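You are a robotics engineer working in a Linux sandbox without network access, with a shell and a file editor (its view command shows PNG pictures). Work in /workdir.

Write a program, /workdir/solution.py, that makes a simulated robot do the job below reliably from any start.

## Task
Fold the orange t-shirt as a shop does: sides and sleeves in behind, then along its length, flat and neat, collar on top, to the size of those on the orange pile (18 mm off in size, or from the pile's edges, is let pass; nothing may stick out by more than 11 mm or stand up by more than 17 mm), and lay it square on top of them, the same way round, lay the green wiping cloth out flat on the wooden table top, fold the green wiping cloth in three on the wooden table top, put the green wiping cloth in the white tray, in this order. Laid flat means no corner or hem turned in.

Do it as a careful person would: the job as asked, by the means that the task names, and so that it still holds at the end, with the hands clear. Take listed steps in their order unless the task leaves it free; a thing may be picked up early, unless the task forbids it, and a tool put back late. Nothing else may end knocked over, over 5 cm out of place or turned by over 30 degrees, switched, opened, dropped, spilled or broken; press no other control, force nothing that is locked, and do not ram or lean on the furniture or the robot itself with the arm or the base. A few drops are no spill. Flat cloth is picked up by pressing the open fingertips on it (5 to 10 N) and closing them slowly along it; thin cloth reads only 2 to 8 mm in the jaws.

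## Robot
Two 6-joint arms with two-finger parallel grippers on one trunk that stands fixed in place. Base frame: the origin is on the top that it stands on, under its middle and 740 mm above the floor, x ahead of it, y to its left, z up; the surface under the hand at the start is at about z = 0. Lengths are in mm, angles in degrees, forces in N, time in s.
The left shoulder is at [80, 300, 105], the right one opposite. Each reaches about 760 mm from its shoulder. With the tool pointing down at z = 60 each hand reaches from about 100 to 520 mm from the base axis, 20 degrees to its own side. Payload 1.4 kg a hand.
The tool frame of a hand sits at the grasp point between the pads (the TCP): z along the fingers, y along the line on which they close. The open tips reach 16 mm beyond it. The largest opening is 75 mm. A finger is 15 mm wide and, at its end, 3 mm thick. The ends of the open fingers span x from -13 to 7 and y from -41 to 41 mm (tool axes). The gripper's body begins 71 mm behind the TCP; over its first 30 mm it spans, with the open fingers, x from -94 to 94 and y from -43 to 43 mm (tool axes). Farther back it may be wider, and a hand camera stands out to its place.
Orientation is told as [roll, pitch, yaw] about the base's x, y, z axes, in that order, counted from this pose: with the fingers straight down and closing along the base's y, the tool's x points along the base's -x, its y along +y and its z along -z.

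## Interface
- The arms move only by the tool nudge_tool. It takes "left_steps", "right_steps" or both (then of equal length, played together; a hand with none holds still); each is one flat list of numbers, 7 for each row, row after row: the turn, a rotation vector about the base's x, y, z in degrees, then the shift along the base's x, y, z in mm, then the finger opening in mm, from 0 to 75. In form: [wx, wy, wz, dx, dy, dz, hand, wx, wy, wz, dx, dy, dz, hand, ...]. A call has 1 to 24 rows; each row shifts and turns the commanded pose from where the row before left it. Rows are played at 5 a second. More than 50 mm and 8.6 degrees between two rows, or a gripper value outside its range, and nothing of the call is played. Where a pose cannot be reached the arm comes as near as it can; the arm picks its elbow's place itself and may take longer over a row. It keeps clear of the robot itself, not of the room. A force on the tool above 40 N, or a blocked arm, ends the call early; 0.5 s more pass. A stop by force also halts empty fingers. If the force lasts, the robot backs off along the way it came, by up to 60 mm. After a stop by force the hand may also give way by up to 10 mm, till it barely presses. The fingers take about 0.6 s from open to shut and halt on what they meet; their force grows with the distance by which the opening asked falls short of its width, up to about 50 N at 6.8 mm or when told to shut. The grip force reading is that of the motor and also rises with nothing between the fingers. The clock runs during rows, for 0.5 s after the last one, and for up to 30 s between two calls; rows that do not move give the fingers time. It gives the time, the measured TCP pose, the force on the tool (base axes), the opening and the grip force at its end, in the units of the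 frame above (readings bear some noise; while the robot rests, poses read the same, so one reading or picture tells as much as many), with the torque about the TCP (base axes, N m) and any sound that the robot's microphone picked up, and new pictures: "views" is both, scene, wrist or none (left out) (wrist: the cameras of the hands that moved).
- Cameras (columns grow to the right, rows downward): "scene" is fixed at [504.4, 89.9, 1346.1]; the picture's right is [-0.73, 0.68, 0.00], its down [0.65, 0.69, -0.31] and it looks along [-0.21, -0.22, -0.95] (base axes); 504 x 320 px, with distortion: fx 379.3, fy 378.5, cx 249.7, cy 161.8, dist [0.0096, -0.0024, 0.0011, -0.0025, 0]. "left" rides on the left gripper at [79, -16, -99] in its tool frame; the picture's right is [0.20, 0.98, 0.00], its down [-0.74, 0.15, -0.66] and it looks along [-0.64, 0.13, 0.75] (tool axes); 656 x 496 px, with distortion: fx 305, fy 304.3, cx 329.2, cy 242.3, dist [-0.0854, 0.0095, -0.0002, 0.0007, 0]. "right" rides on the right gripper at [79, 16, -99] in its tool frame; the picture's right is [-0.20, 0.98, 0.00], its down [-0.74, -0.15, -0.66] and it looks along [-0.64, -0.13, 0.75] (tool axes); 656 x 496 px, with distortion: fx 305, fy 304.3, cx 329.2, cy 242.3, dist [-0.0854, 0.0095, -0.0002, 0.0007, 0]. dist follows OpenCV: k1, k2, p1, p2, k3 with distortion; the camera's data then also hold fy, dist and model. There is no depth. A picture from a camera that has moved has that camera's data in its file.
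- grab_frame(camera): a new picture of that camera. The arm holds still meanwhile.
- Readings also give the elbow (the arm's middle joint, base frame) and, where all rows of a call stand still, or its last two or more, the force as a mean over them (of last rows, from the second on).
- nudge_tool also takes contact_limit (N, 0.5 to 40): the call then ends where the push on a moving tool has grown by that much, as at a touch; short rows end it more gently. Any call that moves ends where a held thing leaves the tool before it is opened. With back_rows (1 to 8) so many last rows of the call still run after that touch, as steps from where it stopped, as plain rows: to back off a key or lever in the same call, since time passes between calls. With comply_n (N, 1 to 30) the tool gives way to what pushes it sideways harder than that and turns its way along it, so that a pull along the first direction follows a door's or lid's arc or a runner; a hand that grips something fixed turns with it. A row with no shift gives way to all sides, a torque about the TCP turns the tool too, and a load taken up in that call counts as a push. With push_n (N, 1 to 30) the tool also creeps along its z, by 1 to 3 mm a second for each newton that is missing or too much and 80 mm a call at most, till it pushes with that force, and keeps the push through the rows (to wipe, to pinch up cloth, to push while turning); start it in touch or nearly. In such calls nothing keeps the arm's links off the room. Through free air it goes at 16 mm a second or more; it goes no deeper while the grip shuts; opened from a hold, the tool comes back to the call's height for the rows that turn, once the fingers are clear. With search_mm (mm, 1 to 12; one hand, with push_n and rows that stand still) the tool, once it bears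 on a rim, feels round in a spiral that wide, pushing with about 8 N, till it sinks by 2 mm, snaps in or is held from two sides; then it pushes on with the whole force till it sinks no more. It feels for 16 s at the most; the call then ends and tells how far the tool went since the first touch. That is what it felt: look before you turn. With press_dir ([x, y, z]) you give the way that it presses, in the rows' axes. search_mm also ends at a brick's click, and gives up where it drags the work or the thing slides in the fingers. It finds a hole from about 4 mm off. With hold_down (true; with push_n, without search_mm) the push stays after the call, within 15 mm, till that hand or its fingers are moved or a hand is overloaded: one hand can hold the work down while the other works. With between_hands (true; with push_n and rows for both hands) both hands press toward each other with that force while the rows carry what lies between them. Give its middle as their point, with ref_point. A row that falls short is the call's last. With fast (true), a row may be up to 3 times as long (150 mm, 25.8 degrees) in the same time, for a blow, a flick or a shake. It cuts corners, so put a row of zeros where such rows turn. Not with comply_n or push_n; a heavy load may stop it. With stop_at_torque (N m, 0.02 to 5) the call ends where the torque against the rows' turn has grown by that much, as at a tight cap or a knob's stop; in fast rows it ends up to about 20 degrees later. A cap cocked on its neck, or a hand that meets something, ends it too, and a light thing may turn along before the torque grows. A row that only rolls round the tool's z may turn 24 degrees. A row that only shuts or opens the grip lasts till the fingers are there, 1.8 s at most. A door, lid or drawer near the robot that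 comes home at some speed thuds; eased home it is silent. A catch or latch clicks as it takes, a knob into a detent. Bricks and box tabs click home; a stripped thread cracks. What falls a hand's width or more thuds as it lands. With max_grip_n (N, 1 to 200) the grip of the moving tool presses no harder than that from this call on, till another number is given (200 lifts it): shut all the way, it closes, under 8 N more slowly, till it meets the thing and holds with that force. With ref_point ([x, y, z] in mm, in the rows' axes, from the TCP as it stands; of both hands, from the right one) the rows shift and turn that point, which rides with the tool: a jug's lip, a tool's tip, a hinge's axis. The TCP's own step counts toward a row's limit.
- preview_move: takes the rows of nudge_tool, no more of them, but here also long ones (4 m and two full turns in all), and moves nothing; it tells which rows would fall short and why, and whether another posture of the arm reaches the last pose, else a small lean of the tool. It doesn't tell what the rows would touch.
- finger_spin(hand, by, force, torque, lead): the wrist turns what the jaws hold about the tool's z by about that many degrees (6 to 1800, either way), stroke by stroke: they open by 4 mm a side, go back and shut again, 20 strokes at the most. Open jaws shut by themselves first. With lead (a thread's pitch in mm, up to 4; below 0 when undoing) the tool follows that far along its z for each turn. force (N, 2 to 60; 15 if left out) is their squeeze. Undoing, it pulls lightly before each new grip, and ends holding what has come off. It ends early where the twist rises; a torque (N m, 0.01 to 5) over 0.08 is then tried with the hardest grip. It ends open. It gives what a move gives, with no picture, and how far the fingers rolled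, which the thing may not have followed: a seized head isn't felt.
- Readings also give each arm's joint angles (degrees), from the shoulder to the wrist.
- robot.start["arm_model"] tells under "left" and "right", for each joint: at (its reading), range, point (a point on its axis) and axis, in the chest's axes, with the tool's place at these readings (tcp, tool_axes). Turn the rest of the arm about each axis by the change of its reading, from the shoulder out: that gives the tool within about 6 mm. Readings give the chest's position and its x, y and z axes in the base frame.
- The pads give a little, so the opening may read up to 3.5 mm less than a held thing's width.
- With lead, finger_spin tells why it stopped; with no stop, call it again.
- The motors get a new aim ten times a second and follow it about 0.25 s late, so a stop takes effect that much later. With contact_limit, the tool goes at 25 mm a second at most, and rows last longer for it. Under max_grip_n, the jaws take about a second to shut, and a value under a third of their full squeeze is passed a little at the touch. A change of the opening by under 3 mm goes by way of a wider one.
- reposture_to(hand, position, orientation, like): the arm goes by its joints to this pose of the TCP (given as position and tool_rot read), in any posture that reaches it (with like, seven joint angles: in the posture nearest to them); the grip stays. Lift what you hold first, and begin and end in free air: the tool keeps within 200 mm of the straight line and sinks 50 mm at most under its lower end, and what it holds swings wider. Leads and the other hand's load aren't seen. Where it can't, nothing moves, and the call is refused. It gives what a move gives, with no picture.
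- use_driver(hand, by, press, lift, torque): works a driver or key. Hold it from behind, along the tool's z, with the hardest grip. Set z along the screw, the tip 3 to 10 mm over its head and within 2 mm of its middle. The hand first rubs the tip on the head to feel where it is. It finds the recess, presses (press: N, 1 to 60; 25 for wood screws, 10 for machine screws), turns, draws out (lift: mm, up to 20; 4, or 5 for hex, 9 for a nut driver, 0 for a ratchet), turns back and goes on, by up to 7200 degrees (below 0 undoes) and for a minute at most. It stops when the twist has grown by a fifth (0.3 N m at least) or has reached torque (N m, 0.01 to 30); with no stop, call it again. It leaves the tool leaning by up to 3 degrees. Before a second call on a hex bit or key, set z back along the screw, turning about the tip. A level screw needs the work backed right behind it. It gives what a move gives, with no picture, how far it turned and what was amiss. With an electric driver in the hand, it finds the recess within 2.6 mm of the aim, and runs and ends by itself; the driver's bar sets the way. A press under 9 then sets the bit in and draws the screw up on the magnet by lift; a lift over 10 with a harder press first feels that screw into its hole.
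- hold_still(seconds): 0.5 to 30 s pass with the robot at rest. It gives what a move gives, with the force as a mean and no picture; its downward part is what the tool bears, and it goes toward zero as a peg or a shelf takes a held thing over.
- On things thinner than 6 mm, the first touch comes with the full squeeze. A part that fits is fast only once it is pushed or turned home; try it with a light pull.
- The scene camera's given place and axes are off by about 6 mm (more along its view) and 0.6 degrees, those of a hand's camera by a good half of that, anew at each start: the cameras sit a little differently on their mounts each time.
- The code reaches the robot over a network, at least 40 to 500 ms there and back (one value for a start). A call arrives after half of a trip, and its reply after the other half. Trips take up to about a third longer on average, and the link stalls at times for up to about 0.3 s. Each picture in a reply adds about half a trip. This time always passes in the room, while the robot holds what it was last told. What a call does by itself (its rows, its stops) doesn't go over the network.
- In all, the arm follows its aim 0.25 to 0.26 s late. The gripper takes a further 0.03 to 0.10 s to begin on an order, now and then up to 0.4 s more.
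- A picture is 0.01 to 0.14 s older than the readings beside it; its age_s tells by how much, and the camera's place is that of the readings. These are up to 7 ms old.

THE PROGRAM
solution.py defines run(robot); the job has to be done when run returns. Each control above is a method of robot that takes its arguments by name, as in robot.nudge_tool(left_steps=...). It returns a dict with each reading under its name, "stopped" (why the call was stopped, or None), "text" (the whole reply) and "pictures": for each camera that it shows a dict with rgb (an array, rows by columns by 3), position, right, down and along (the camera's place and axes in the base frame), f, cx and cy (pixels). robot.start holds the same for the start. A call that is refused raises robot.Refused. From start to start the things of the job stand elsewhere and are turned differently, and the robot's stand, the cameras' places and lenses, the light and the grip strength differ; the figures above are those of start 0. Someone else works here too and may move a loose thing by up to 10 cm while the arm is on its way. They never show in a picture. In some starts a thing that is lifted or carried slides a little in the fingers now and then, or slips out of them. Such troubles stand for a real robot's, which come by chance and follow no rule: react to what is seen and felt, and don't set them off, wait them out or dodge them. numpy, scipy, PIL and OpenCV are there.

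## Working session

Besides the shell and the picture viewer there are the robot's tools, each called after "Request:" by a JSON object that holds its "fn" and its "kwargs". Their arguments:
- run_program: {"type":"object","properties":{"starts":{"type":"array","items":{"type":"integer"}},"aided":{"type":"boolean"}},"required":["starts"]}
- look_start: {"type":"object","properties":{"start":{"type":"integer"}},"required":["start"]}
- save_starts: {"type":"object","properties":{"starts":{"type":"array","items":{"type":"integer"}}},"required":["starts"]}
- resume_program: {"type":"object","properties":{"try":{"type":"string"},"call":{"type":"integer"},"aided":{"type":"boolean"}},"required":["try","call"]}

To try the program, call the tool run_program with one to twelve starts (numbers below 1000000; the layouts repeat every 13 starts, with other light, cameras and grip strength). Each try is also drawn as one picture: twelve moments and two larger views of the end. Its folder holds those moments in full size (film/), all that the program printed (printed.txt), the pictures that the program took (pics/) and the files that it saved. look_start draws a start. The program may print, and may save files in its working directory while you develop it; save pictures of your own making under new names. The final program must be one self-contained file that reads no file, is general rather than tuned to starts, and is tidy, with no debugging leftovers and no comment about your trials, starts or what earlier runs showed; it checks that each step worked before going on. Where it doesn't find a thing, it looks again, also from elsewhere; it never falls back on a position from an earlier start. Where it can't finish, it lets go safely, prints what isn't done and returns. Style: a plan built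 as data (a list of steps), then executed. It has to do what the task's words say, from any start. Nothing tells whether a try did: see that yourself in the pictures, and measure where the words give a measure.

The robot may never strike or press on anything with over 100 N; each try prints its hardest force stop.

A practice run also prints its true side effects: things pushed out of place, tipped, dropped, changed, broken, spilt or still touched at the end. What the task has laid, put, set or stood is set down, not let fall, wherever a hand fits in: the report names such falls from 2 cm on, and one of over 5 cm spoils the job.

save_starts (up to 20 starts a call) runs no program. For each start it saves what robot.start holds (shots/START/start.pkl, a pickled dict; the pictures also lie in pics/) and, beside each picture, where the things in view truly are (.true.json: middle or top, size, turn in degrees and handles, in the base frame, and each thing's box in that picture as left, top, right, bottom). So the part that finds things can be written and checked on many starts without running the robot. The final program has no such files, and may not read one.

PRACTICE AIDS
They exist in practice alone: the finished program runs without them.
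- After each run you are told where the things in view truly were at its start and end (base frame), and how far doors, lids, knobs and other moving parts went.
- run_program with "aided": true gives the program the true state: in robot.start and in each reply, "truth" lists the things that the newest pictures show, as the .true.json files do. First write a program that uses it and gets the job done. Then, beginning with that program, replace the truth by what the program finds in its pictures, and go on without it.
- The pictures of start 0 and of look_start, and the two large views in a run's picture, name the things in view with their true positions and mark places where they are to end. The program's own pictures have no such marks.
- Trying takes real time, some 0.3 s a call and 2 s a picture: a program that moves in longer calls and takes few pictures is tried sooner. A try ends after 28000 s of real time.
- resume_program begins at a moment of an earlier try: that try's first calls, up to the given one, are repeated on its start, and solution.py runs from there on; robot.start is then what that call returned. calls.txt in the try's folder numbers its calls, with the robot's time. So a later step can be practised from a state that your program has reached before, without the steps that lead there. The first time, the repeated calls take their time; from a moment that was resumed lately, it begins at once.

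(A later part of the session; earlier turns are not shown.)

```bash
cd /workdir; cat src/e_hand.py
```

```text
# ---------------------------------------------------------------- handling

HOVER = 42.0
HELD = 0.6
HANDED = {"left": 1, "right": -1}


class Setback(Exception):
    """A step did not work out; it may be tried again."""


def check(condition, otherwise):
    if not condition:
        raise Setback(otherwise)


def ease(t):
    return (1 - math.cos(math.pi * t)) / 2


def on_edge(xy, normal):
    """Finds the edge that faces `normal` near a point."""
    frame = Frame(xy, normal)

    def locate(points):
        local = frame.local(points)
        near = local[(np.abs(local[:, 1]) < 14) & (np.abs(local[:, 0]) < 30), 0]
        return frame.place(np.median(near), 0) if len(near) >= 5 else None
    return locate


def by_corner(xy, normal, toward, back):
    """Finds the point of that edge that lies `back` short of the corner in the direction `toward`."""
    def locate(points):
        edge = on_edge(xy - 12 * along(toward), normal)(points)
        if edge is None:
            return None
        end = on_edge(edge - 24 * along(normal) + (back + 12) * along(toward), toward)(points)
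        return edge + (12 if end is None else (end - edge) @ along(toward) - back) * along(toward)
    return locate


def at_tip(xy, normal, inset):
    """Finds the point `inset` inside the outermost one toward `normal` near a point."""
    def locate(points):
        near = points[np.linalg.norm(points - xy, axis=1) < 42]
        reach = near @ along(normal)
        return near[reach > reach.max() - 2].mean(axis=0) - inset * along(normal) if len(near) >= 12 else None
    return locate


class Grip:
    """A pinch: the inner finger rests `bite` inside an edge point, and the outer one comes to it from `outside` that point."""

    def __init__(self, edge, normal, bite, heading, locate=None, lean=None, outside=8.0):
        self.edge, self.normal, self.bite, self.heading = np.array(edge), normal, bite, heading
        self.locate, self.lean, self.outside = locate or on_edge(edge, normal), lean, outside
        self.pose = self.shift = None

    @property
    def span(self):
        return min((self.bite + self.outside) / abs(along(self.heading + 90) @ along(self.normal)), 74)

    @property
    def jaws(self):
        """Where the jaws meet, on the map."""
        return self.edge - self.bite * along(self.normal)


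def side_of(patch, frame, u, sign):
    """How far the patch reaches from the frame's axis at u, on the side `sign`."""
    local = frame.local(patch.outline)
    return (local[np.abs(local[:, 0] - u) < 8, 1] * sign).max(initial=0)


def side_grips(patch, frame, way, bite, back, skews=(0, 0)):
    """A grip for each hand on the two side edges, `back` short of the far end (way +1) or of the near end (way -1)."""
    u, grips = way * ((frame.local(patch.outline)[:, 0] * way).max() - back), {}
    for (side, sign), skew in zip(HANDED.items(), skews):
        normal = frame.heading + 90 * sign
        edge = frame.place(u, sign * side_of(patch, frame, u - 16 * way, sign))
        grips[side] = Grip(edge, normal, bite, frame.heading + skew, by_corner(edge, normal, frame.heading + 90 - 90 * way, back))
    return grips


def sight(rig, side, colour):
    tip = rig.read(side).tip
    return Sighting(rig.look(side), colour, tip, *rig.offsets.at(side, tip), 0.6 * rig.contact(side, tip))


def learn(rig, side, sighting):
    log("reg", side, sighting.pivot, "pred", rig.offsets.at(side, sighting.pivot)[0], sighting.error, round(sighting.fit, 2))  #dev
    if sighting.fit > 0.6:
        rig.offsets.add(side, sighting.pivot[:2] + sighting.shift, sighting.shift)


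def carry(rig, paths, **options):
    """Moves hands that hold cloth."""
    stop = rig.move(paths, **options)
    show(rig, "carry", paths)  #dev
    check(stop is None, stop)


def settle(rig, goals, speed=80.0):
    """Corrects the hands once for what their readings lag behind the goals."""
    lag = {side: np.clip(rig.read(side).tip - goal.tip, -15, 15) * [1, 1, 0] for side, goal in goals.items()}
    if max(np.linalg.norm(v) for v in lag.values()) > 3:
        carry(rig, {side: [rig.aim[side].shifted(-lag[side])] for side in goals}, speed=speed)


def pinching_tool(arm, grip):
    """The tool's axes for a grip: within reach, and with the outer finger no higher than the inner one."""
    if grip.lean is not None:
        return tool_axes(grip.heading, grip.lean)
    low, high = (at_height(grip.jaws - grip.shift, z) for z in (5, HOVER + 15))
    tool = arm.eased(high, arm.eased(low, tool_axes(grip.heading)))
    if tool[2, 1] * np.sign(tool[:2, 1] @ along(grip.normal)) < 0.03:
        return tool
    return tool_axes(grip.heading, max(arm.easy_lean(tip, grip.heading, most=44) for tip in (low, high)))


def pinch(rig, patch, grips, force=5.0, sure=True):
    """Takes hold of a cloth with one hand or both; a hand that shuts on nothing tries again with a larger bite."""
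    for _ in range(3):
        close_on(rig, patch, grips, force, sure)
        grips = {side: grip for side, grip in grips.items() if rig.read(side).opening < HELD}
        if not grips:
            return
        log("MISS", list(grips))  #dev
        let_go(rig, {side: grip.normal for side, grip in grips.items()}, 22, 8)
        for grip in grips.values():
            grip.bite += 5
    raise Setback("the fingers shut on nothing")


def close_on(rig, patch, grips, force, sure):
    """Looks at each grip's place from close by, presses and shuts the fingers there, and leaves that pose in the grip."""
    for side, grip in grips.items():
        grip.shift = rig.offsets.at(side, grip.jaws)[0]
    tools = {side: pinching_tool(rig.arms[side], grip) for side, grip in grips.items()}

    def pose(side, shut, height=0.0):
        grip, tool = grips[side], tools[side]
        outer = tool[:, 1] * np.sign(tool[:2, 1] @ along(grip.normal))
        opening = 0 if shut else grip.span
        xy = grip.jaws - grip.shift + opening * unit(outer[:2])
        return Pose(at_height(xy, rig.contact(side, xy) + height) - outer * opening / 2, tool, opening)

    stop = rig.travel({side: pose(side, False, HOVER) for side in grips})
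    show(rig, "above", grips)  #dev
    check(stop is None, stop)
    for side, grip in grips.items():
        sighting = sight(rig, side, patch.colour)
        align(patch, [sighting])
        if sure:
            learn(rig, side, sighting)
        edge = grip.locate(sighting.cast(patch.level)[0])
        log("edge", side, grip.edge, edge, "head", round(grip.heading), "lean", grip.lean, "normal", round(grip.normal))  #dev
        check(edge is not None or sighting.fit > 0.6 or not sure, "the cloth is not where it was seen")
        grip.edge, grip.shift = grip.edge if edge is None else edge, sighting.shift
    rig.move({side: [pose(side, False, 26), pose(side, False, 14)] for side in grips})
    lag = {side: np.clip(rig.read(side).tip - rig.aim[side].tip, -12, 12) * [1, 1, 0] for side in grips}
    rig.move({side: [pose(side, False).shifted(-lag[side]), rig.pressing(side, pose(side, False).shifted(-lag[side]), 0.8 * force)]
              for side in grips})
    show(rig, "press", grips); [wrist(rig, s, "press") for s in grips]  #dev
    rig.move({side: [rig.pressing(side, pose(side, True).shifted(-lag[side]), force)] for side in grips}, grip_speed=35, speed=60)
    show(rig, "shut", grips); [wrist(rig, s, "shut") for s in grips]  #dev
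    for side, grip in grips.items():
        grip.pose = pose(side, True)
    rig.move({side: [grip.pose.shifted(8 * UP)] for side, grip in grips.items()})
    show(rig, "held", grips)  #dev


def let_go(rig, ways, opening=22.0, slide=30.0):
    """Opens each hand and draws it away from the cloth, first level toward the heading given, then up."""
    def path(side):
        start, way = rig.aim[side], at_height(along(ways[side]), 0)
        rise = abs(start.tool[2, 1]) * opening / 2
        return [start.shifted(way + rise * UP, opening), start.shifted(slide * way + (rise + 2) * UP, opening),
                start.shifted((slide + 6) * way + 55 * UP, opening)]

    if rig.move({side: path(side) for side in ways}, grip_speed=60, speed=120):
        rig.move({side: path(side) for side in ways}, grip_speed=60, speed=120)
    show(rig, "free", ways)  #dev


def put_down(rig):
    """Lowers whatever the hands hold to the table and lets go."""
    holding = [side for side in SIDES if rig.aim[side].opening < 5 and rig.read(side).opening > HELD]
    if holding:
        rig.move({side: [rig.tilted(side, rig.aim[side].tip[:2], 20, rig.aim[side].tool)] for side in holding})
        let_go(rig, {side: 90 * HANDED[side] for side in holding})
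    low = [side for side in SIDES if rig.aim[side].tip[2] < 60]
    if low:
        rig.move({side: [rig.aim[side].shifted((65 - rig.aim[side].tip[2]) * UP, 22)] for side in low})


def slide(rig, side, start, end, spin=0.0, thickness=0.0):
    """Presses the shut fingertips on a cloth and draws it over the table."""
    start, end = rig.offsets.to_arm(side, start), rig.offsets.to_arm(side, end)
    end, heading = end + 11 * unit(end - start), rig.arms[side].outward(start)
    poses = [rig.pose(side, xy, rig.contact(side, xy) + thickness, heading + t * spin, 0)
             for t in np.linspace(0, 1, 6) for xy in [start + (end - start) * t]]
    rig.travel({side: poses[0].shifted(50 * UP)})
    rig.move({side: [poses[0]] + [rig.pressing(side, pose, 5.0) for pose in poses] + [poses[-1].shifted(50 * UP)]}, speed=120)


def held_tool(side, heading, spin=0.0, tilt=0.0):
    """A hand on a side edge, turned about the upright by `spin` and leaning outward by `tilt`."""
    return turn(at_height(along(heading), 0), -HANDED[side] * tilt) @ tool_axes(heading + spin)


class Berth:
    """Where a folded cloth is to be laid: on a block, at the height `top`, with the hands' spin and tilt there."""

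    def __init__(self, block, top, thickness, spins, tilts, aside=0.0):
        self.block, self.top, self.thickness, self.spins, self.tilts = block, top, thickness, spins, tilts
        self.aside, self.shifts = aside, {}

    def pose(self, rig, side, u, v, z, opening=0):
        xy = self.block.frame.place(u, v + self.aside)
        xy = xy - self.shifts.get(side, rig.offsets.at(side, xy)[0])
        tool = held_tool(side, self.block.frame.heading, self.spins[side], self.tilts[side])
        return rig.tilted(side, xy, self.top + z + rig.contact(side, xy), tool, opening)

    def survey(self, rig, u, v):
        """Each hand looks at the block from just above the place where it will let go."""
        goals = {side: self.pose(rig, side, u, sign * v, self.thickness + 45, 70) for side, sign in HANDED.items()}
        rig.travel({side: rig.tilted(side, goal.tip[:2] + [-20, -40], goal.tip[2] + 60, goal.tool, 70) for side, goal in goals.items()})
        stop = rig.travel(goals)
        show(rig, "survey")  #dev
        check(stop is None, stop)
        sightings = {side: sight(rig, side, self.block.colour) for side in SIDES}
        align(self.block, list(sightings.values()))
        log("block", self.block.pose, [t for t in rig.reply.get("truth", []) if t["name"].startswith(("folded", "white"))][:1])  #dev
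        for side, sighting in sightings.items():
            learn(rig, side, sighting)
            self.shifts[side] = sighting.shift
        rig.travel({side: rig.pose(side, xy, 170) for side, xy in (("left", (420, 30)), ("right", (400, -220)))})


def hand_over(rig, grips, frame, length, berth, overhang, dip, drop):
    """Lifts a folded cloth by its far fold till it hangs, and lays it on the berth from the near edge on."""
    local = {side: frame.local(grip.jaws) * [1, 1.03] for side, grip in grips.items()}
    hang = length / 2 + np.mean([at[0] for at in local.values()])
    log("jaws", local, "hang", round(hang))  #dev

    def lifted(side, share, z):
        grip = grips[side]
        spin = wrap(grip.heading - frame.heading)
        tool = held_tool(side, frame.heading, spin + (berth.spins[side] - spin) * share, berth.tilts[side] * share)
        return rig.tilted(side, grip.pose.tip[:2] - 0.6 * hang * share ** 2 * along(frame.heading), z, tool, 0)

    def laid(side, u, z):
        return berth.pose(rig, side, local[side][0] - hang + u, local[side][1], z)

    high = berth.top + hang + 45
    carry(rig, {side: [lifted(side, share, 15 + share * hang) for share in (0.25, 0.5, 0.75, 1)] + [lifted(side, 1, high)]
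                for side in grips}, speed=170)
    snap(rig, "hang"); [wrist(rig, s, "hang") for s in grips]  #dev
    rig.obstacles[berth.block] = berth.top + berth.thickness
    carry(rig, {side: [laid(side, -overhang, hang + 40)] for side in grips}, speed=200)
    path = [(4 - overhang, hang - dip), (15, hang - dip - 10)]
    path += [tuple(p) for p in np.linspace(path[-1], (hang - dip - 5, drop + 4), 6)[1:]] + [(hang, drop)]
    carry(rig, {side: [laid(side, u, z) for u, z in path] for side in grips}, speed=130)
    settle(rig, {side: laid(side, hang, drop) for side in grips})
    snap(rig, "laid", z=berth.top); [wrist(rig, s, "laid") for s in grips]  #dev
```

```bash
cd /workdir; cat src/f_shirt.py
```

```text
# --------------------------------------------------------------- the shirt

PILE_OUTLINE = ((122, 88), (100, 96), (50, 103), (-10, 107), (-75, 108), (-102, 98), (-120, 84))
STRIP_Z, PACKET_Z = 7.0, 10.0


class Job:
    """What is known so far about the things on the table."""

    def __init__(self):
        self.pile = Block("orange", PILE_OUTLINE, 6.0, 33.0)
        self.pile_top = 41.0
        self.shirt_at = self.axis = self.green_at = None


def find_shirt(rig, job, level):
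    rig.park()
    picture = rig.look("scene")
    report(rig, picture, "orange t-shirt", level)  #dev
    found = picture.patches("orange", level, 3000)
    large = [patch for patch in found if patch.area > 25000]
    check(large, "the shirt is not in sight")
    shirt = large[0] if job.shirt_at is None else min(large, key=lambda patch: np.linalg.norm(patch.centre - job.shirt_at))
    job.shirt_at = shirt.centre
    find_pile(job, picture, shirt)
    rig.obstacles[job.pile] = job.pile_top
    return shirt


def find_pile(job, picture, shirt):
    pile = job.pile
    others = [patch.mask for patch in picture.patches("orange", pile.level, 3000) if shirt.distance(patch.centre)[0] > 0]
    check(others, "the pile is not in sight")
    inside = np.any(others, axis=0)
    pile.search(inside, picture.mapped(picture.wood, pile.level) & ~inside, np.arange(-42, 43, 3))
    align(pile, [Sighting(picture, "orange")])


def fold_edge(rig, line, sign):
    """Offset and slope of a side fold's edge from its line, outward; None if the arm hides too much of it."""
    picture = rig.look("scene")
    local = line.local(picture.on_level(picture.edge_pixels("orange"), STRIP_Z)) * [1, sign]
    local = local[(local[:, 0] > 60) & (local[:, 0] < 470) & (np.abs(local[:, 1] - 8) < 38)]
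    if len(local) < 18 or np.ptp(local[:, 0]) < 160:
        return None
    offset, slope = fit_line(local)
    return offset + 2, slope


def fold_side(rig, job, sign, half=98.0, roll=25.0, drop=9.0, twist=0.0, bite=28, share=0.5, stroke=None):
    """Takes a sleeve by its cuff and lays it over in a low arc, which draws the body's side along."""
    shirt = find_shirt(rig, job, CLOTH_Z)
    if job.axis is None or sign > 0:
        job.axis = shirt_frame(shirt)[0]
    axis, side, short = job.axis, "right", 18.0
    tip, corner = cuff_of(shirt, axis, sign)
    normal = heading_of(corner - tip) + 90 * sign
    grip = Grip(tip + share * (corner - tip), normal, bite, min(wrap(normal + 90), wrap(normal - 90), key=abs), outside=12)
    pinch(rig, shirt, {side: grip}, 6.0)

    line = Frame(axis.place(0, sign * half), axis.heading)
    u, v = line.local(grip.jaws)
    start, z = grip.pose.tip[:2], grip.pose.tip[2]
    end, inward = rig.offsets.to_arm(side, line.place(u, -v + sign * short)), -sign * line.axes[1]
    heading = wrap(2 * line.heading - grip.heading + sign * twist)

    def pose(xy, height, share=1.0):
        tool = tool_axes(grip.heading + wrap(heading - grip.heading) * share, 0, sign * roll * min(1, 1.5 * share))
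        return rig.tilted(side, xy, z + height, tool, 0)

    carry(rig, {side: [pose(start + (end - start) * ease(t), 10 + (drop - 3) * t + 0.38 * abs(v) * math.sin(math.pi * t), ease(t))
                       for t in np.linspace(0.1, 1, 10)]})
    for gain in (0.8, 1.0):
        edge = fold_edge(rig, line, sign)
        log("fold edge", edge)  #dev
        if edge is None:
            end = end + inward * short * (gain < 1)
            break
        offset, slope = edge
        end = end + inward * max(2 * gain * (offset + slope * u), -4) - line.axes[0] * 1.6 * slope * abs(v)
        carry(rig, {side: [pose(end, drop + 7 * (gain < 1))]}, speed=80)
    carry(rig, {side: [pose(end, drop)]}, speed=80)
    let_go(rig, {side: heading - 90 * sign}, 20, 55)
    rig.move({side: [rig.pose(side, end + [-70, 0], 60, 0, 70)]}, speed=300, grip_speed=400); wrist(rig, side, "after"); log("TOP", truth(rig) and truth(rig)["top_z"])  #dev
    if stroke:
        height, back, opening = stroke
        way = along(2 * line.heading - normal)
        spots = [(end - back * way, 55), (end - back * way, height), (end + 30 * way, height), (end + 40 * way, 55)]
        rig.move({side: [rig.pose(side, xy, z + rig.contact(side, xy), heading_of(way), opening) for xy, z in spots[:1]]}, speed=300, grip_speed=400)
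        rig.move({side: [rig.pose(side, xy, z + rig.contact(side, xy), heading_of(way), opening) for xy, z in spots[1:]]}, speed=120)
        rig.move({side: [rig.pose(side, end + [-70, 0], 60, 0, 70)]}, speed=300, grip_speed=400); wrist(rig, side, "after"); log("TOP stroked", truth(rig) and truth(rig)["top_z"])  #dev


def swing_strip(rig, job):
    """Slides the hem end of the folded strip to the left, to where both hands reach both of its ends."""
    for attempt in range(4):
        strip = find_shirt(rig, job, STRIP_Z)
        frame, length, width = box_frame(strip, job.axis.heading)
        job.axis = Frame(frame.place(-length / 2, 0), frame.heading)
        near = np.linalg.norm(job.axis.place(42, -width / 2 + 10) - rig.arms["right"].base[:2])
        far = np.linalg.norm(job.axis.place(length - 45, width / 2 - 10) - rig.arms["left"].base[:2])
        log("strip", job.axis.origin, round(job.axis.heading, 1), round(length), round(width), "near", round(near), "far", round(far), profile(strip, job.axis))  #dev
        if near > 192 - 3 * attempt and far < 685:
            return
        goal = strip_goal(rig, job, length, width)
        spot = (0.75 * length, width / 2 - 25)
        slide(rig, "right", job.axis.place(*spot), goal.place(*spot), goal.heading - frame.heading)
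        job.shirt_at = goal.place(length / 2, 0)
    raise Setback("the strip does not lie within reach of both hands")


def strip_goal(rig, job, length, width):
    """The strip turned about its collar end as far as the pile lets it, up to a good reach."""
    pivot, pile = job.axis.place(0.15 * length, 0), job.pile
    for heading in np.arange(0, 24.0):
        goal = Frame(pivot - 0.15 * length * along(heading), heading)
        while np.linalg.norm(goal.place(42, -width / 2 + 10) - rig.arms["right"].base[:2]) < 208:
            goal = Frame(goal.place(3, 0), heading)
        edge = np.array([goal.place(u, width / 2) for u in np.linspace(0, length, 12)])
        gap = pile.distance(edge, at_height(pile.pose, 1000), pile.pose).min()
        if gap < 45 or np.linalg.norm(goal.place(length - 45, width / 2 - 10) - rig.arms["left"].base[:2]) < 645:
            break
    return goal


def fold_length(rig, job, height=100.0, spin=75.0, tilt=30.0, bite=22, beyond=4.0):
    """Both hands take the shoulders and lay them on the hem."""
    strip = find_shirt(rig, job, STRIP_Z)
    frame, length, _ = box_frame(strip, job.axis.heading)
    frame = Frame(frame.place(-length / 2, 0), frame.heading)
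    grips = side_grips(strip, frame, -1, bite, 30)
    pinch(rig, strip, grips)
    local = {side: frame.local(grip.jaws) for side, grip in grips.items()}
    middle = (side_of(strip, frame, length - 40, 1) - side_of(strip, frame, length - 40, -1)) / 2
    half = (local["left"][1] - local["right"][1]) / 2
    log("jaws", local, middle, half)  #dev
    ends = {side: rig.offsets.to_arm(side, frame.place(length + beyond - local[side][0], middle + sign * half))
            for side, sign in HANDED.items()}

    def pose(side, t):
        start = grips[side].pose.tip
        z = start[2] + 10 + 16 * t + (height - 20) * max(math.sin(math.pi * t), 0) ** 0.7
        tool = held_tool(side, frame.heading, HANDED[side] * spin * min(1, 2 * t), tilt * min(1, 4 * t))
        return rig.tilted(side, start[:2] + (ends[side] - start[:2]) * ease(t), z, tool, 0)

    carry(rig, {side: [pose(side, t) for t in np.linspace(0, 1, 15)[1:]] for side in SIDES}, speed=190)
    settle(rig, {side: pose(side, 1) for side in SIDES})
    snap(rig, "land"); [wrist(rig, s, "land") for s in SIDES]; log("clear", [round(clearance(rig.read(s))) for s in SIDES])  #dev
    let_go(rig, {side: frame.heading + 45 * sign for side, sign in HANDED.items()})
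    job.axis, job.shirt_at = frame, frame.place(0.75 * length, 0)


def turn_round(rig, job, bite=32, lift=10.0, final=384.0):
    """Tows the packet by its fold through a half circle, so that its collar end comes to face the robot."""
    packet, side = find_shirt(rig, job, PACKET_Z), "right"
    frame, length, width = box_frame(packet, job.axis.heading)
    log("packet", frame.origin, round(frame.heading, 1), round(length), round(width))  #dev
    edge = on_edge(frame.place(-length / 2, 0), frame.heading + 180)(packet.outline)
    check(edge is not None, "the packet has no straight fold")
    grip = Grip(edge, frame.heading + 180, bite, frame.heading - 88)
    pinch(rig, packet, {side: grip})
    radius, goal = 170.0, np.array([378.0, min(-200.0, job.pile.pose[1] - 325)])
    axle = grip.pose.tip[:2] + radius * along(frame.heading)
    course = heading_of(goal - axle) % 360
    stations = [(axle, a) for a in np.linspace(frame.heading + 180, course, 3)]
    stations += [(axle + (goal - axle) * t, course) for t in np.linspace(0.2, 1, 5)]
    stations += [(goal, a) for a in np.linspace(course, final, 14)[1:]]
    carry(rig, {side: [rig.tilted(side, centre + radius * along(a), grip.pose.tip[2] + lift, tool_axes(a - 268), 0)
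                       for centre, a in stations]}, speed=200)
    wrist(rig, side, "towed")  #dev
    let_go(rig, {side: final}, 30, 12)
    job.axis, job.shirt_at = Frame(goal, final), goal + 60 * along(final)


def draw_near(rig, job, goal=(385.0, -185.0)):
    packet = find_shirt(rig, job, PACKET_Z)
    frame, length, width = box_frame(packet, job.axis.heading)
    spot = frame.place(-0.2 * length, 0)
    slide(rig, "right", spot, spot - (frame.origin[0] - goal[0]) * frame.axes[0], thickness=6)
    job.shirt_at = np.array([goal[0], frame.origin[1]])


def stack(rig, job, mode="side", bite=24, back=22, skew=-30, spins=(10, -62), tilts=(20, 0), drop=22, ways=(90, -110)):
    """Both hands lift the packet by its fold and lay it on the pile."""
    packet = find_shirt(rig, job, PACKET_Z)
    frame, length, width = box_frame(packet, job.axis.heading)
    log("packet", frame.origin, round(frame.heading, 1), round(length), round(width))  #dev
    berth = Berth(job.pile, job.pile_top, 26, dict(zip(SIDES, spins)), dict(zip(SIDES, tilts)))
    berth.survey(rig, 100, 75)
    if mode == "one":
        rig.park({"right": -85})
    if mode == "side":
        grips = side_grips(packet, frame, 1, bite, back, (12, skew))
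    else:
        grips = {}
        for side, sign in ({"left": 0} if mode == "one" else HANDED).items():
            edge = on_edge(frame.place(length / 2, sign * (width / 2 - back)), frame.heading)(packet.outline)
            grips[side] = Grip(edge, frame.heading, bite, frame.heading + berth.spins[side])
    pinch(rig, packet, grips, 6.0)
    hand_over(rig, grips, frame, length, berth, 35, 22, drop)
    let_go(rig, {side: job.pile.frame.heading + way for side, way in zip(grips, ways)})
    rig.travel({s: rig.pose(s, job.pile.frame.place(-110, g * 130), 190, None, 70) for s, g in HANDED.items()}); [wrist(rig, s, "done") for s in SIDES]  #dev


def pat(rig, job):
    packet = find_shirt(rig, job, PACKET_Z)
    frame, length, width = box_frame(packet, job.axis.heading)
    side, path = "right", []
    for u in (-70, -25, 20):
        xy = rig.offsets.to_arm(side, frame.place(u, 0))
        low = rig.pose(side, xy, 14 + rig.contact(side, xy), frame.heading, 60)
        path += [low.shifted(45 * UP), low, rig.pressing(side, low, 8), low, low.shifted(45 * UP)]
    rig.travel({side: path[0]})
    rig.move({side: path[1:]}, speed=200)
```

```bash
cd /workdir; cat src/g_green.py; cat src/dev.py; cat src/e10.py
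```

```text
# --------------------------------------------------------- the green cloth

CLOTH_LONG, CLOTH_SHORT = 378.0, 247.0
CLOTH_AREA = CLOTH_LONG * CLOTH_SHORT
MAT = Frame((362.0, -205.0), 11.0)
TRAY_OUTLINE = ((90, 155), (-90, 155))
G = dict(inset=20.0, bite=28.0, outside=24.0, force=7.0, drop=10.0, prefer="diag", spin=1.0, roll=45.0, unpinch=False)


class Tip:
    """A convex point of an outline; `square` says from 0 to 1 how much it looks like one of the cloth's own corners."""

    def __init__(self, xy, normal, angle=90.0, square=1.0):
        self.xy, self.normal, self.angle, self.square = xy, normal, angle, square


def tips_of(patch):
    ring = ndimage.gaussian_filter1d(patch.outline, 1.2, axis=0, mode="wrap")
    run = np.r_[0, np.cumsum(np.linalg.norm(np.diff(ring, axis=0), axis=1))]

    def at(offset):
        return np.column_stack([np.interp(run + offset, run, ring[:, k], period=run[-1] + 2) for k in (0, 1)])

    def angle(a, b):
        return np.degrees(np.arccos(np.clip((a * b).sum(1) / np.linalg.norm(a, axis=1) / np.linalg.norm(b, axis=1), -1, 1)))

    near, wide = angle(at(22) - ring, at(-22) - ring), angle(at(50) - at(10), at(-50) - at(-10))
    sharp = np.where(patch.distance((at(22) + at(-22)) / 2) < 0, near, 180)
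    middle = (at(40) + at(-40)) / 2
    tips = []
    for k in np.nonzero((sharp < 145) & (sharp == ndimage.minimum_filter1d(sharp, 25, mode="wrap")))[0]:
        square = math.exp(-(max(wide[k] - 92, 0) / 20) ** 2 - (max(85 - wide[k], 0) / 50) ** 2 - (max(near[k] - 106, 0) / 10) ** 2)
        tips.append(Tip(ring[k], heading_of(ring[k] - middle[k]), near[k], square))
    return tips


def green_in(rig, picture):
    report(rig, picture, "green wiping cloth", 4)  #dev
    found = picture.patches("green", 3.0, 4000)
    check(found, "the green cloth is not in sight")
    log("green", found[0].centre, found[0].area, [(t.xy.round().tolist(), round(t.angle), round(t.square, 2)) for t in tips_of(found[0])])  #dev
    return found[0]


def find_green(rig, job):
    """Looks at the green cloth with the right arm swung away from it."""
    def aside():
        return job.green_at is None or job.green_at[1] < -470

    for _ in range(2):
        was_aside = aside()
        rig.park({**PARKED, "right": 35.0} if was_aside else PARKED)
        cloth = green_in(rig, rig.look("scene"))
        job.green_at = cloth.centre
        if aside() == was_aside:
            break
    return cloth


def tip_grips(rig, side, tip, prefer=None, outside=None):
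    """The pinches on a tip that the arm can make, as (cost, grip), cheapest first."""
    arm, found = rig.arms[side], []
    start = tip.xy - G["inset"] * along(tip.normal)
    radial = arm.outward(start)
    for heading in radial + np.arange(-112.5, 113, 7.5):
        skew = wrap(heading + 90 - tip.normal, 180)
        grip = Grip(start, tip.normal + skew, G["bite"], wrap(heading), at_tip(tip.xy, tip.normal, G["inset"]),
                    outside=G["outside"] if outside is None else outside)
        jaws = rig.offsets.to_arm(side, grip.jaws)
        if abs(skew) > 50 or np.linalg.norm(jaws - arm.base[:2]) < 140 + 50 * max(math.cos(math.radians(heading - radial)), 0):
            continue
        for grip.lean in np.arange(0, 40, 3.0):
            tool = tool_axes(heading, grip.lean)
            if all(room > 5 and abs(q[5]) < 114 for q, room in (arm.solve(at_height(jaws, z), tool) for z in (5, HOVER + 5))):
                wish = skew if prefer is None else wrap(grip.normal - prefer)
                if rig.headroom(side, Pose(at_height(jaws + 12 * along(grip.normal), 0), tool)) > 8:
                    found.append((abs(wish) + 0.9 * grip.lean + 0.1 * abs(heading - radial), grip))
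                break
    return sorted(found, key=lambda choice: choice[0])


def pair_grips(rig, tips, prefer, outside=None):
    """The best pinches on a tip for each hand that keep the arms apart, and their cost; (None, inf) if there are none."""
    choices = [[(cost, grip, rig.skeleton(side, Pose(at_height(grip.jaws, 20), tool_axes(grip.heading, grip.lean))))
                for cost, grip in tip_grips(rig, side, tips[side], prefer[side], outside)] for side in SIDES]
    for left, right in sorted(((a, b) for a in choices[0] for b in choices[1]), key=lambda pair: pair[0][0] + pair[1][0]):
        if spatial.distance.cdist(left[2], right[2]).min() > 128:
            return {"left": left[1], "right": right[1]}, left[0] + right[0]
    return None, math.inf


def best_pair(rig, cloth):
    """Grips on the two tips that most likely end one free edge, and that edge's length; None if no pair is promising."""
    tips, pairs = tips_of(cloth), []
    for left, right in ((a, b) for a in tips for b in tips if a is not b):
        line = Frame(right.xy, heading_of(left.xy - right.xy))
        span, local = np.linalg.norm(left.xy - right.xy), line.local(cloth.outline)
        slant = wrap(line.heading - 90 - MAT.heading)
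        edge = min((CLOTH_SHORT, CLOTH_LONG), key=lambda size: abs(span + 15 - size))
        if -110 < slant < 60 and -70 < span - edge < 18:
            overhang = min(local[:, 1].max(), -local[:, 1].min())
            hollow = cloth.distance(np.linspace(left.xy, right.xy, 9)).max()
            worth = (left.square + right.square + math.exp(-((span - edge + 8) / 30) ** 2) + 0.6 * (edge == CLOTH_SHORT)
                     - overhang / 50 - hollow / 50 - abs(slant) / 400)
            pairs.append((worth, left, right, edge, line.heading))
    for worth, left, right, edge, heading in sorted(pairs, key=lambda pair: -pair[0])[:4]:
        prefer = {"left": heading, "right": heading + 180} if G["prefer"] == "side" else dict.fromkeys(SIDES)
        grips, cost = pair_grips(rig, {"left": left, "right": right}, prefer)
        log("pair", left.xy, right.xy, edge, round(worth, 2), cost)  #dev
        if grips and worth > 1.0:
            return grips
    return None


def lay_by_two(rig, grips, way):
    """Lifts the cloth between both hands, draws it taut, and lays it out along the mat toward its far end (way +1) or near end."""
    starts = {side: rig.aim[side].tip[:2] for side in SIDES}
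    across, centre = starts["left"] - starts["right"], (starts["left"] + starts["right"]) / 2
    slant, width = wrap(heading_of(across) - 90 - MAT.heading), np.linalg.norm(across)
    left, right = (grips[side].heading - slant - MAT.heading for side in SIDES)
    spins = {"left": np.clip(left, -100, -30) if way < 0 else np.clip(left, -10, 0),
             "right": np.clip(right, 50, 85) if grips["right"].heading > 10 else np.clip(right, -75, -60) if way < 0 else -30}

    def poses(centre, z, width, share=1.0):
        frame = Frame(centre, MAT.heading + slant * (1 - share))
        return {side: rig.tilted(side, frame.place(0, sign * width / 2), z,
                                 held_tool(side, frame.heading, (grips[side].heading - slant - MAT.heading) * (1 - share)
                                           + spins[side] * share, 10 * share), 0)
                for side, sign in HANDED.items()}

    def follow(rows, speed):
        carry(rig, {side: [row[side] for row in rows] for side in SIDES}, speed=speed)

    def course(width):
        """How far the cloth hangs down from hands that far apart, and where they begin and end to lay it."""
        depth = float(np.interp(width, (235, 275), (CLOTH_LONG - 15, CLOTH_SHORT - 15)))
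        ends = (-155, depth - 112) if way > 0 else (depth - 100, -160)
        return depth, *(rig.offsets.to_arm("right", MAT.place(u, min(-15 * (way > 0), 100 - width / 2))) for u in ends)

    depth, first, last = course(width)
    follow([poses(centre + (first - centre) * ease(t), 25 + depth * min(1, 1.4 * t) ** 0.8, width, ease(t))
            for t in np.linspace(0, 1, 9)[1:]], 300)
    for _ in range(10):
        width += 14
        follow([poses(course(width)[1], depth + 25, width)], 150)
        reached = np.linalg.norm(rig.read("left").tip - rig.read("right").tip)
        log("taut", round(width), round(reached))  #dev
        if width - reached > 20 or reached > 390:
            break
    width = reached + 8
    depth, first, last = course(width)
    snap(rig, "hang"); [wrist(rig, s, "hang") for s in SIDES]  #dev
    floor = G["drop"] + rig.contact("left", last)
    follow([poses(first + (last - first) * t, floor + (depth + 12 - floor) * (1 - t), width) for t in np.linspace(0, 1, 11)], 240)
    [wrist(rig, s, "laid") for s in SIDES]  #dev
    ways = {side: MAT.heading + 90 - way * (90 - 45 * sign) for side, sign in HANDED.items()}
    if G["unpinch"]:
        return unpinch(rig, ways)
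    let_go(rig, ways)


def unpinch(rig, ways, opening=30.0):
    """Presses the fingers on the table and opens them there, the outer one drawing the tuck flat."""
    paths = {}
    for side, way in ways.items():
        here = rig.aim[side]
        heading = heading_of(here.tool[:2, 1]) - 90
        low = rig.pose(side, here.tip[:2], rig.contact(side, here.tip), heading, 0)
        outer = low.tool[:, 1] * np.sign(low.tool[:2, 1] @ along(way))
        wide = low.shifted(outer * opening / 2, opening)
        paths[side] = [low, rig.pressing(side, low, 3.0), rig.pressing(side, wide, 3.0), wide.shifted(15 * UP), wide.shifted(60 * UP)]
    rig.move(paths, grip_speed=40, speed=120)
    show(rig, "free", ways)  #dev


def trail(rig, cloth, grip):
    """The right hand hangs the cloth from a grip and trails it over the table. Gives the cloth's tail end."""
    pinch(rig, cloth, {"right": grip}, G["force"], sure=False)
    length = math.hypot(CLOTH_LONG, CLOTH_SHORT)
    first, last = np.array([310.0, 20.0]), np.array([330.0, -490.0])
    rig.move({"right": [rig.pose("right", grip.pose.tip[:2], 120, grip.heading, 0)]}, speed=300)
    stop = rig.travel({"right": rig.pose("right", (grip.pose.tip[:2] + [420, -220]) / 2, length - 60, None, 0)})
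    stop = stop or rig.travel({"right": rig.pose("right", first, length - 20, None, 0)})
    check(stop is None, stop)
    carry(rig, {"right": [rig.pose("right", first + (last - first) * t, 16 + (length - 36) * (1 - t) ** 1.1, None, 0)
                          for t in np.linspace(0, 1, 9)[1:]]}, speed=300)
    grip.heading = rig.arms["right"].outward(last)
    kite = green_in(rig, rig.look("scene"))
    head = rig.read("right").tip[:2] + rig.offsets.at("right", last)[0]
    end = kite.outline[np.argmax(np.linalg.norm(kite.outline - head, axis=1))]
    behind = kite.points[np.linalg.norm(kite.points - end, axis=1) < 55].mean(axis=0)
    log("tail", end, round(np.linalg.norm(end - head)))  #dev
    return kite, head, Tip(end, heading_of(end - behind))


def open_up(rig, cloth):
    """Gets hold of two opposite corners, each the tail end of the trailed cloth, and lays it out hanging from that diagonal."""
    choices = [(tip, *options[0]) for tip in tips_of(cloth) if tip.xy[1] > -700
               for options in [tip_grips(rig, "right", tip)] if options]
    check(choices, "no tip of the green cloth is within reach")
    grip = min(choices, key=lambda c: c[0].angle - 0.25 * np.linalg.norm(c[0].xy - cloth.centre) + 0.1 * c[1])[2]
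    for enough in (378, 350, 0):
        cloth, head, tail = trail(rig, cloth, grip)
        if np.linalg.norm(tail.xy - head) > enough:
            break
        let_go(rig, {"right": -90})
        options = tip_grips(rig, "right", tail)
        check(options, "the green cloth's tail is out of reach")
        grip = options[0][1]
    options = tip_grips(rig, "left", tail)
    check(options, "the green cloth's tail is out of reach")
    other = options[0][1]
    pinch(rig, cloth, {"left": other}, G["force"], sure=False)
    lay_by_two(rig, {"left": other, "right": grip}, 1)


def spread(rig, cloth, grips):
    """Hangs the cloth from the two corners of one edge and draws it out flat."""
    pinch(rig, cloth, grips, G["force"], sure=cloth.area > 0.8 * CLOTH_AREA)
    a, b = grips["left"].jaws, grips["right"].jaws
    lay_by_two(rig, grips, -np.sign(Frame(b, heading_of(a - b) - 90).local(cloth.centre)[0]))


def lies_flat(cloth):
    frame, length, width = box_frame(cloth, MAT.heading)
    corners = np.array([frame.place(u * length / 2, v * width / 2) for u in (-1, 1) for v in (-1, 1)])
    log("flat?", frame.origin, round(frame.heading), round(length), round(width), round(cloth.area / CLOTH_AREA, 3), cloth.distance(corners))  #dev
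    return length > width + 60 and cloth.area > 0.95 * length * width and cloth.area > 0.93 * CLOTH_AREA and cloth.distance(corners).max() < 11


def lay_flat(rig, job, rounds=6):
    for _ in range(rounds):
        cloth = find_green(rig, job)
        if cloth.area > 0.8 * CLOTH_AREA and lies_flat(cloth):
            return
        pair = best_pair(rig, cloth) if cloth.area > 0.42 * CLOTH_AREA else None
        try:
            spread(rig, cloth, pair) if pair else open_up(rig, cloth)
            job.green_at = MAT.origin
        except Setback as trouble:
            log("SETBACK", trouble)  #dev
            put_down(rig)
    raise Setback("the green cloth does not lie flat")


def end_grips(rig, frame, length, width, way, outside=None):
    """Grips on the two near corners (way -1) or far corners (way +1) of an oblong."""
    outward = frame.heading + 90 - 90 * way
    tips = {side: Tip(frame.place(way * length / 2, sign * width / 2), outward + 45 * way * sign) for side, sign in HANDED.items()}
    grips, _ = pair_grips(rig, tips, dict.fromkeys(SIDES, outward), outside)
    check(grips, "the corners of the green cloth are out of reach")
    return grips


def fold_third(rig, job, way):
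    """Folds the near third (way -1) over the middle one, or the far third (way +1) over both."""
    cloth = find_green(rig, job)
    frame, length, width = box_frame(cloth, MAT.heading)
    log("cloth", frame.origin, round(frame.heading), round(length), round(width))  #dev
    outward = frame.heading + 90 - 90 * way
    grips = end_grips(rig, frame, length, width, way)
    pinch(rig, cloth, grips, G["force"])
    line = frame.place(way * (length / 2 - (length / 3 - 2 if way < 0 else length / 2 - 1)), 0)
    shift = np.clip(MAT.origin[0] - frame.origin[0], -90, 0) * frame.axes[0] * (way < 0)
    hinge = at_height(along(outward - 90), 0)

    def pose(side, t):
        grip = grips[side]
        flap = (grip.jaws - line) @ along(outward)
        spin = -2 * G["spin"] * wrap(grip.normal - outward)
        tool = turn(hinge, G["roll"] * min(1, 1.5 * ease(t))) @ held_tool(side, frame.heading, grip.heading - frame.heading + spin * ease(t), 10 * t)
        xy = grip.pose.tip[:2] + shift - (2 * flap - 6) * ease(t) * along(outward)
        return rig.tilted(side, xy, rig.contact(side, xy) + 8 + 6 * t + 0.7 * flap * math.sin(math.pi * t), tool, 0)

    carry(rig, {side: [pose(side, t) for t in np.linspace(0, 1, 12)] for side in SIDES}, speed=150)
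    settle(rig, {side: pose(side, 1) for side in SIDES})
    [wrist(rig, s, "laid") for s in SIDES]  #dev
    let_go(rig, dict.fromkeys(SIDES, outward + 180), 20, 45)


def find_tray(rig, picture):
    tray, xy = Block("white", TRAY_OUTLINE, 0.0, 25.0), TABLE.points()
    white = picture.mapped(picture.score["white"] > 0, 20)
    reach = np.linalg.norm(xy - rig.arms["left"].base[:2], axis=2)
    share = tray.search(white & (xy[..., 0] > 90) & (xy[..., 1] < 440) & (reach < 600), picture.mapped(picture.wood, 20) & ~white, np.arange(-44, 45, 4))
    check(share > 0.35, "the tray is not in sight")
    align(tray, [Sighting(picture, "white")])
    return tray


def into_tray(rig, job):
    cloth = find_green(rig, job)
    frame, length, width = box_frame(cloth, MAT.heading)
    log("cloth", frame.origin, round(frame.heading), round(length), round(width))  #dev
    tray = find_tray(rig, rig.look("scene"))
    inward = np.clip((tray.frame.place(-60, 100)[1] - 325) / 2, 0, 20)
    berth = Berth(tray, 4.0, 25, {"left": -80, "right": 80}, {"left": -inward, "right": 10 + inward}, -8)
    grips = end_grips(rig, frame, length, width, 1, 22)
    berth.survey(rig, 30, 100)
    pinch(rig, cloth, grips, G["force"])
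    hand_over(rig, grips, frame, length, berth, 10, 0, 12)
    let_go(rig, dict.fromkeys(SIDES, berth.block.frame.heading), 20, 10)


# ---- development helpers
import pickle, time, os
from PIL import Image
class Spy:
    def __init__(self, robot):
        self._r=robot; self.start=robot.start; self.Refused=robot.Refused; self.log=[]; self.rig=None; self.t0=time.time(); self.n=0
    def __getattr__(self,name):
        f=getattr(self._r,name)
        def g(**kw):
            t=time.time(); r=f(**kw); self.n+=1
            e={k:v for k,v in r.items() if k not in ('pictures',)}
            e['name']=name; e['kw']=kw; e['wall']=time.time()-t; e['n']=self.n
            e['pictures']={c:{k:v for k,v in p.items() if k!='rgb'} for c,p in r.get('pictures',{}).items()}
            if self.rig: e['aim']={s:(p.tip.copy(),p.tool.copy(),p.opening) for s,p in self.rig.aim.items()}
            self.log.append(e); pickle.dump(self.log,open('log.pkl','wb'))
            return r
        return g
LOG=open('log.txt','a')
def log(*a): print(*a,file=LOG,flush=True)
def begin(robot):
    np.set_printoptions(precision=1,suppress=True,linewidth=200)
    spy=Spy(robot); rig=Rig(spy); spy.rig=rig
    if robot.start['clock']>0:
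        for s in SIDES:
            if robot.start[s+'_gripper_force']>10: rig.aim[s].opening=0.0
    return rig
def show(rig,tag,sides=SIDES):
    out=f"{rig.robot.n:3d} {tag:8s} t={rig.reply['clock']:.1f}"
    for s in sides:
        m=rig.read(s); a=rig.aim[s]
        out+=f" |{s[0]} {m.tip} err{m.tip-a.tip} rot{turn_between(a.tool,m.tool)} F{np.array(rig.reply[s+'_force'])} w{rig.reply[s+'_grip_width']}"
    log(out,rig.reply['stopped'] or '',*[l for l in rig.reply['text'].splitlines() if 'out of reach' in l])
def truth(rig,name='orange t-shirt'):
    for t in rig.reply.get('truth',[]):
        if t['name']==name: return t
TOP=Grid((-50,760),(450,-760)[::-1],1.5)
def snap(rig,tag,cam='scene',z=2):
    c=rig.look(cam)
    save_top(rig,c,tag,z); return c
def save_top(rig,c,tag,z=2):
    Image.fromarray(TOP.draw(c,c.rgb,z,cv2.INTER_CUBIC)).save(f'top_{rig.robot.n:03d}_{tag}.png')

def which(robot):
    import glob
    p=robot.start['pictures']['scene']['position']
    return int(min(CAMS,key=lambda k:np.linalg.norm(np.array(CAMS[k])-p)))
CAMS={0: [504.4, 89.9, 1346.1], 1: [657.8, 113.0, 1298.2], 2: [538.9, 39.7, 1346.7], 3: [221.1, 33.4, 1367.3], 4: [371.0, 203.2, 1333.9], 5: [231.8, 300.6, 1301.3], 6: [-83.5, 68.6, 1317.0], 7: [182.2, 162.7, 1345.7], 8: [295.8, 113.9, 1351.2], 9: [238.7, -38.4, 1376.9], 10: [242.8, -23.6, 1384.8], 11: [586.4, 89.8, 1326.5], 12: [473.3, -31.8, 1370.1], 13: [461.3, 89.8, 1353.7], 14: [414.0, 115.2, 1352.2], 15: [185.5, 184.8, 1338.6], 16: [258.2, -22.1, 1375.0], 17: [376.7, 205.4, 1329.9], 18: [323.6, 127.8, 1357.2], 19: [261.7, 149.4, 1353.6], 20: [201.1, 102.3, 1362.0], 21: [164.5, 70.5, 1359.2], 22: [216.5, 106.3, 1353.1], 23: [347.6, 185.0, 1341.0], 24: [416.5, 158.6, 1342.9], 25: [482.9, 178.9, 1326.6], 26: [125.7, 239.5, 1317.8], 27: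 [359.0, 260.8, 1313.8], 28: [257.8, 142.1, 1353.8], 29: [18.8, 227.9, 1297.1], 30: [507.2, 139.2, 1332.9], 31: [293.5, 139.6, 1355.1], 32: [393.2, 206.7, 1331.2], 33: [217.7, 83.1, 1367.0], 34: [246.1, 135.0, 1347.4], 35: [255.8, 132.2, 1347.1], 36: [252.5, 170.5, 1347.2], 37: [257.2, -9.7, 1384.2], 38: [331.2, 185.3, 1342.0], 39: [373.1, 159.1, 1347.9]}

def wrist(rig,side,tag):
    c=rig.look(side); Image.fromarray(c.rgb).save(f'w_{rig.robot.n:03d}_{tag}.png'); return c
def report(rig,c,name,z):
    save_top(rig,c,'s',z); T=truth(rig,name)
    if T: log('TRUTH',rig.robot.n,rig.reply['clock'],{k:v for k,v in T.items() if k in('centre','top_z','own_corners','neck','lies_open')})
def profile(P,F,us=(40,100,170,250,330,410,465)):
    return [[int(round(side_of(P,F,u,sg))) for u in us] for sg in (1,-1)]
def clearance(p): return (p.tcp+HULL@p.tool.T)[:,2].min()
def dump(rig):
    s='right'; A=rig.pose(s,(420,-250),3,0,60)
    rig.travel({s:A.shifted(30*UP)}); rig.move({s:[rig.pressing(s,A,6),rig.pressing(s,A.shifted(.1*UP,0),6)]},grip_speed=80)
    rig.travel({s:rig.pose(s,(560,-250),380,None,0)}); rig.travel({s:rig.pose(s,(800,-290),230,None,0)}); rig.move({s:[rig.aim[s].shifted(UP,60)]},grip_speed=200)
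    rig.travel({s:rig.pose(s,(500,-300),200,None,60)})
def attempt(rig,job,f,tries=2,**kw):
    for k in range(tries):
        log('STEP',f.__name__,kw,'call',rig.robot.n)
        try: return f(rig,job,**kw) or True
        except Setback as e: log('SETBACK',e); put_down(rig)
    return False

def prelearn(rig,job):
    shirt=find_shirt(rig,job,3); ax=shirt_frame(shirt)[0]
    rig.travel({s:rig.pose(s,cuff_of(shirt,ax,g)[1]+[-30,-30*g],48,0,60) for s,g in HANDED.items()})
    for s in SIDES:
        v=sight(rig,s,'orange'); align(shirt,[v]); learn(rig,s,v)
    rig.park({'left':0})
def run(robot):
    rig=begin(robot); n=which(robot); job=Job()
    V={1:(dict(stroke=(18,70,40)),dict(),None,dict()),
       2:(dict(twist=10,stroke=(13,70,40)),dict(),None,dict(bite=28,back=26,spins=(0,-70))),
       3:(dict(twist=-10,stroke=(18,110,40)),dict(),None,dict(bite=22,back=18,skew=-15,spins=(10,-45))),
       5:(dict(roll=0,stroke=(13,50,0)),dict(final=376),True,dict(mode='fold',bite=30,back=24,spins=(-50,-62),tilts=(0,0),ways=(90,-130))),
       10:(dict(roll=15,bite=22,stroke=(22,90,50)),dict(final=376),True,dict(mode='fold',bite=26,back=24,spins=(-40,-70),tilts=(0,0),ways=(90,-90))),
       7:(dict(share=.35,stroke=(9,60,40)),dict(),None,dict(bite=30,back=30,drop=12))}
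    W={0:dict(),4:dict(inset=14,bite=26,outside=20,force=9),6:dict(prefer='side',spin=.5),8:dict(prefer='side',drop=20,force=9,inset=16,outside=20),
       9:dict(unpinch=True,roll=25),11:dict(inset=14,bite=26,outside=20,drop=20,spin=.5)}
    if n in V:
        a,c,d,e=V[n]
        for f,kw in [(fold_side,dict(sign=1,drop=15,**{k:v for k,v in a.items() if k!='stroke'})),(fold_side,dict(sign=-1,drop=22,**a)),(swing_strip,{}),(fold_length,{}),(turn_round,c),(pat,{})]+[(draw_near,dict(goal=(350 if n==7 else 385,0)))]*bool(d)+[(stack,e)]:
            if not attempt(rig,job,f,**kw): break
        rig.park(); report(rig,rig.look('scene'),'orange t-shirt',50)
    else:
        G.update(W[n]); prelearn(rig,job); dump(rig); rig.obstacles[job.pile]=68; attempt(rig,job,lay_flat,1,rounds=6)
        if find_green(rig,job).area>.8*CLOTH_AREA:
            for f,kw in ((fold_third,dict(way=-1)),(fold_third,dict(way=1)),(into_tray,{})):
                if not attempt(rig,job,f,**kw): break
            rig.park({'left':-60,'right':-85}); report(rig,rig.look('scene'),'green wiping cloth',10)
```

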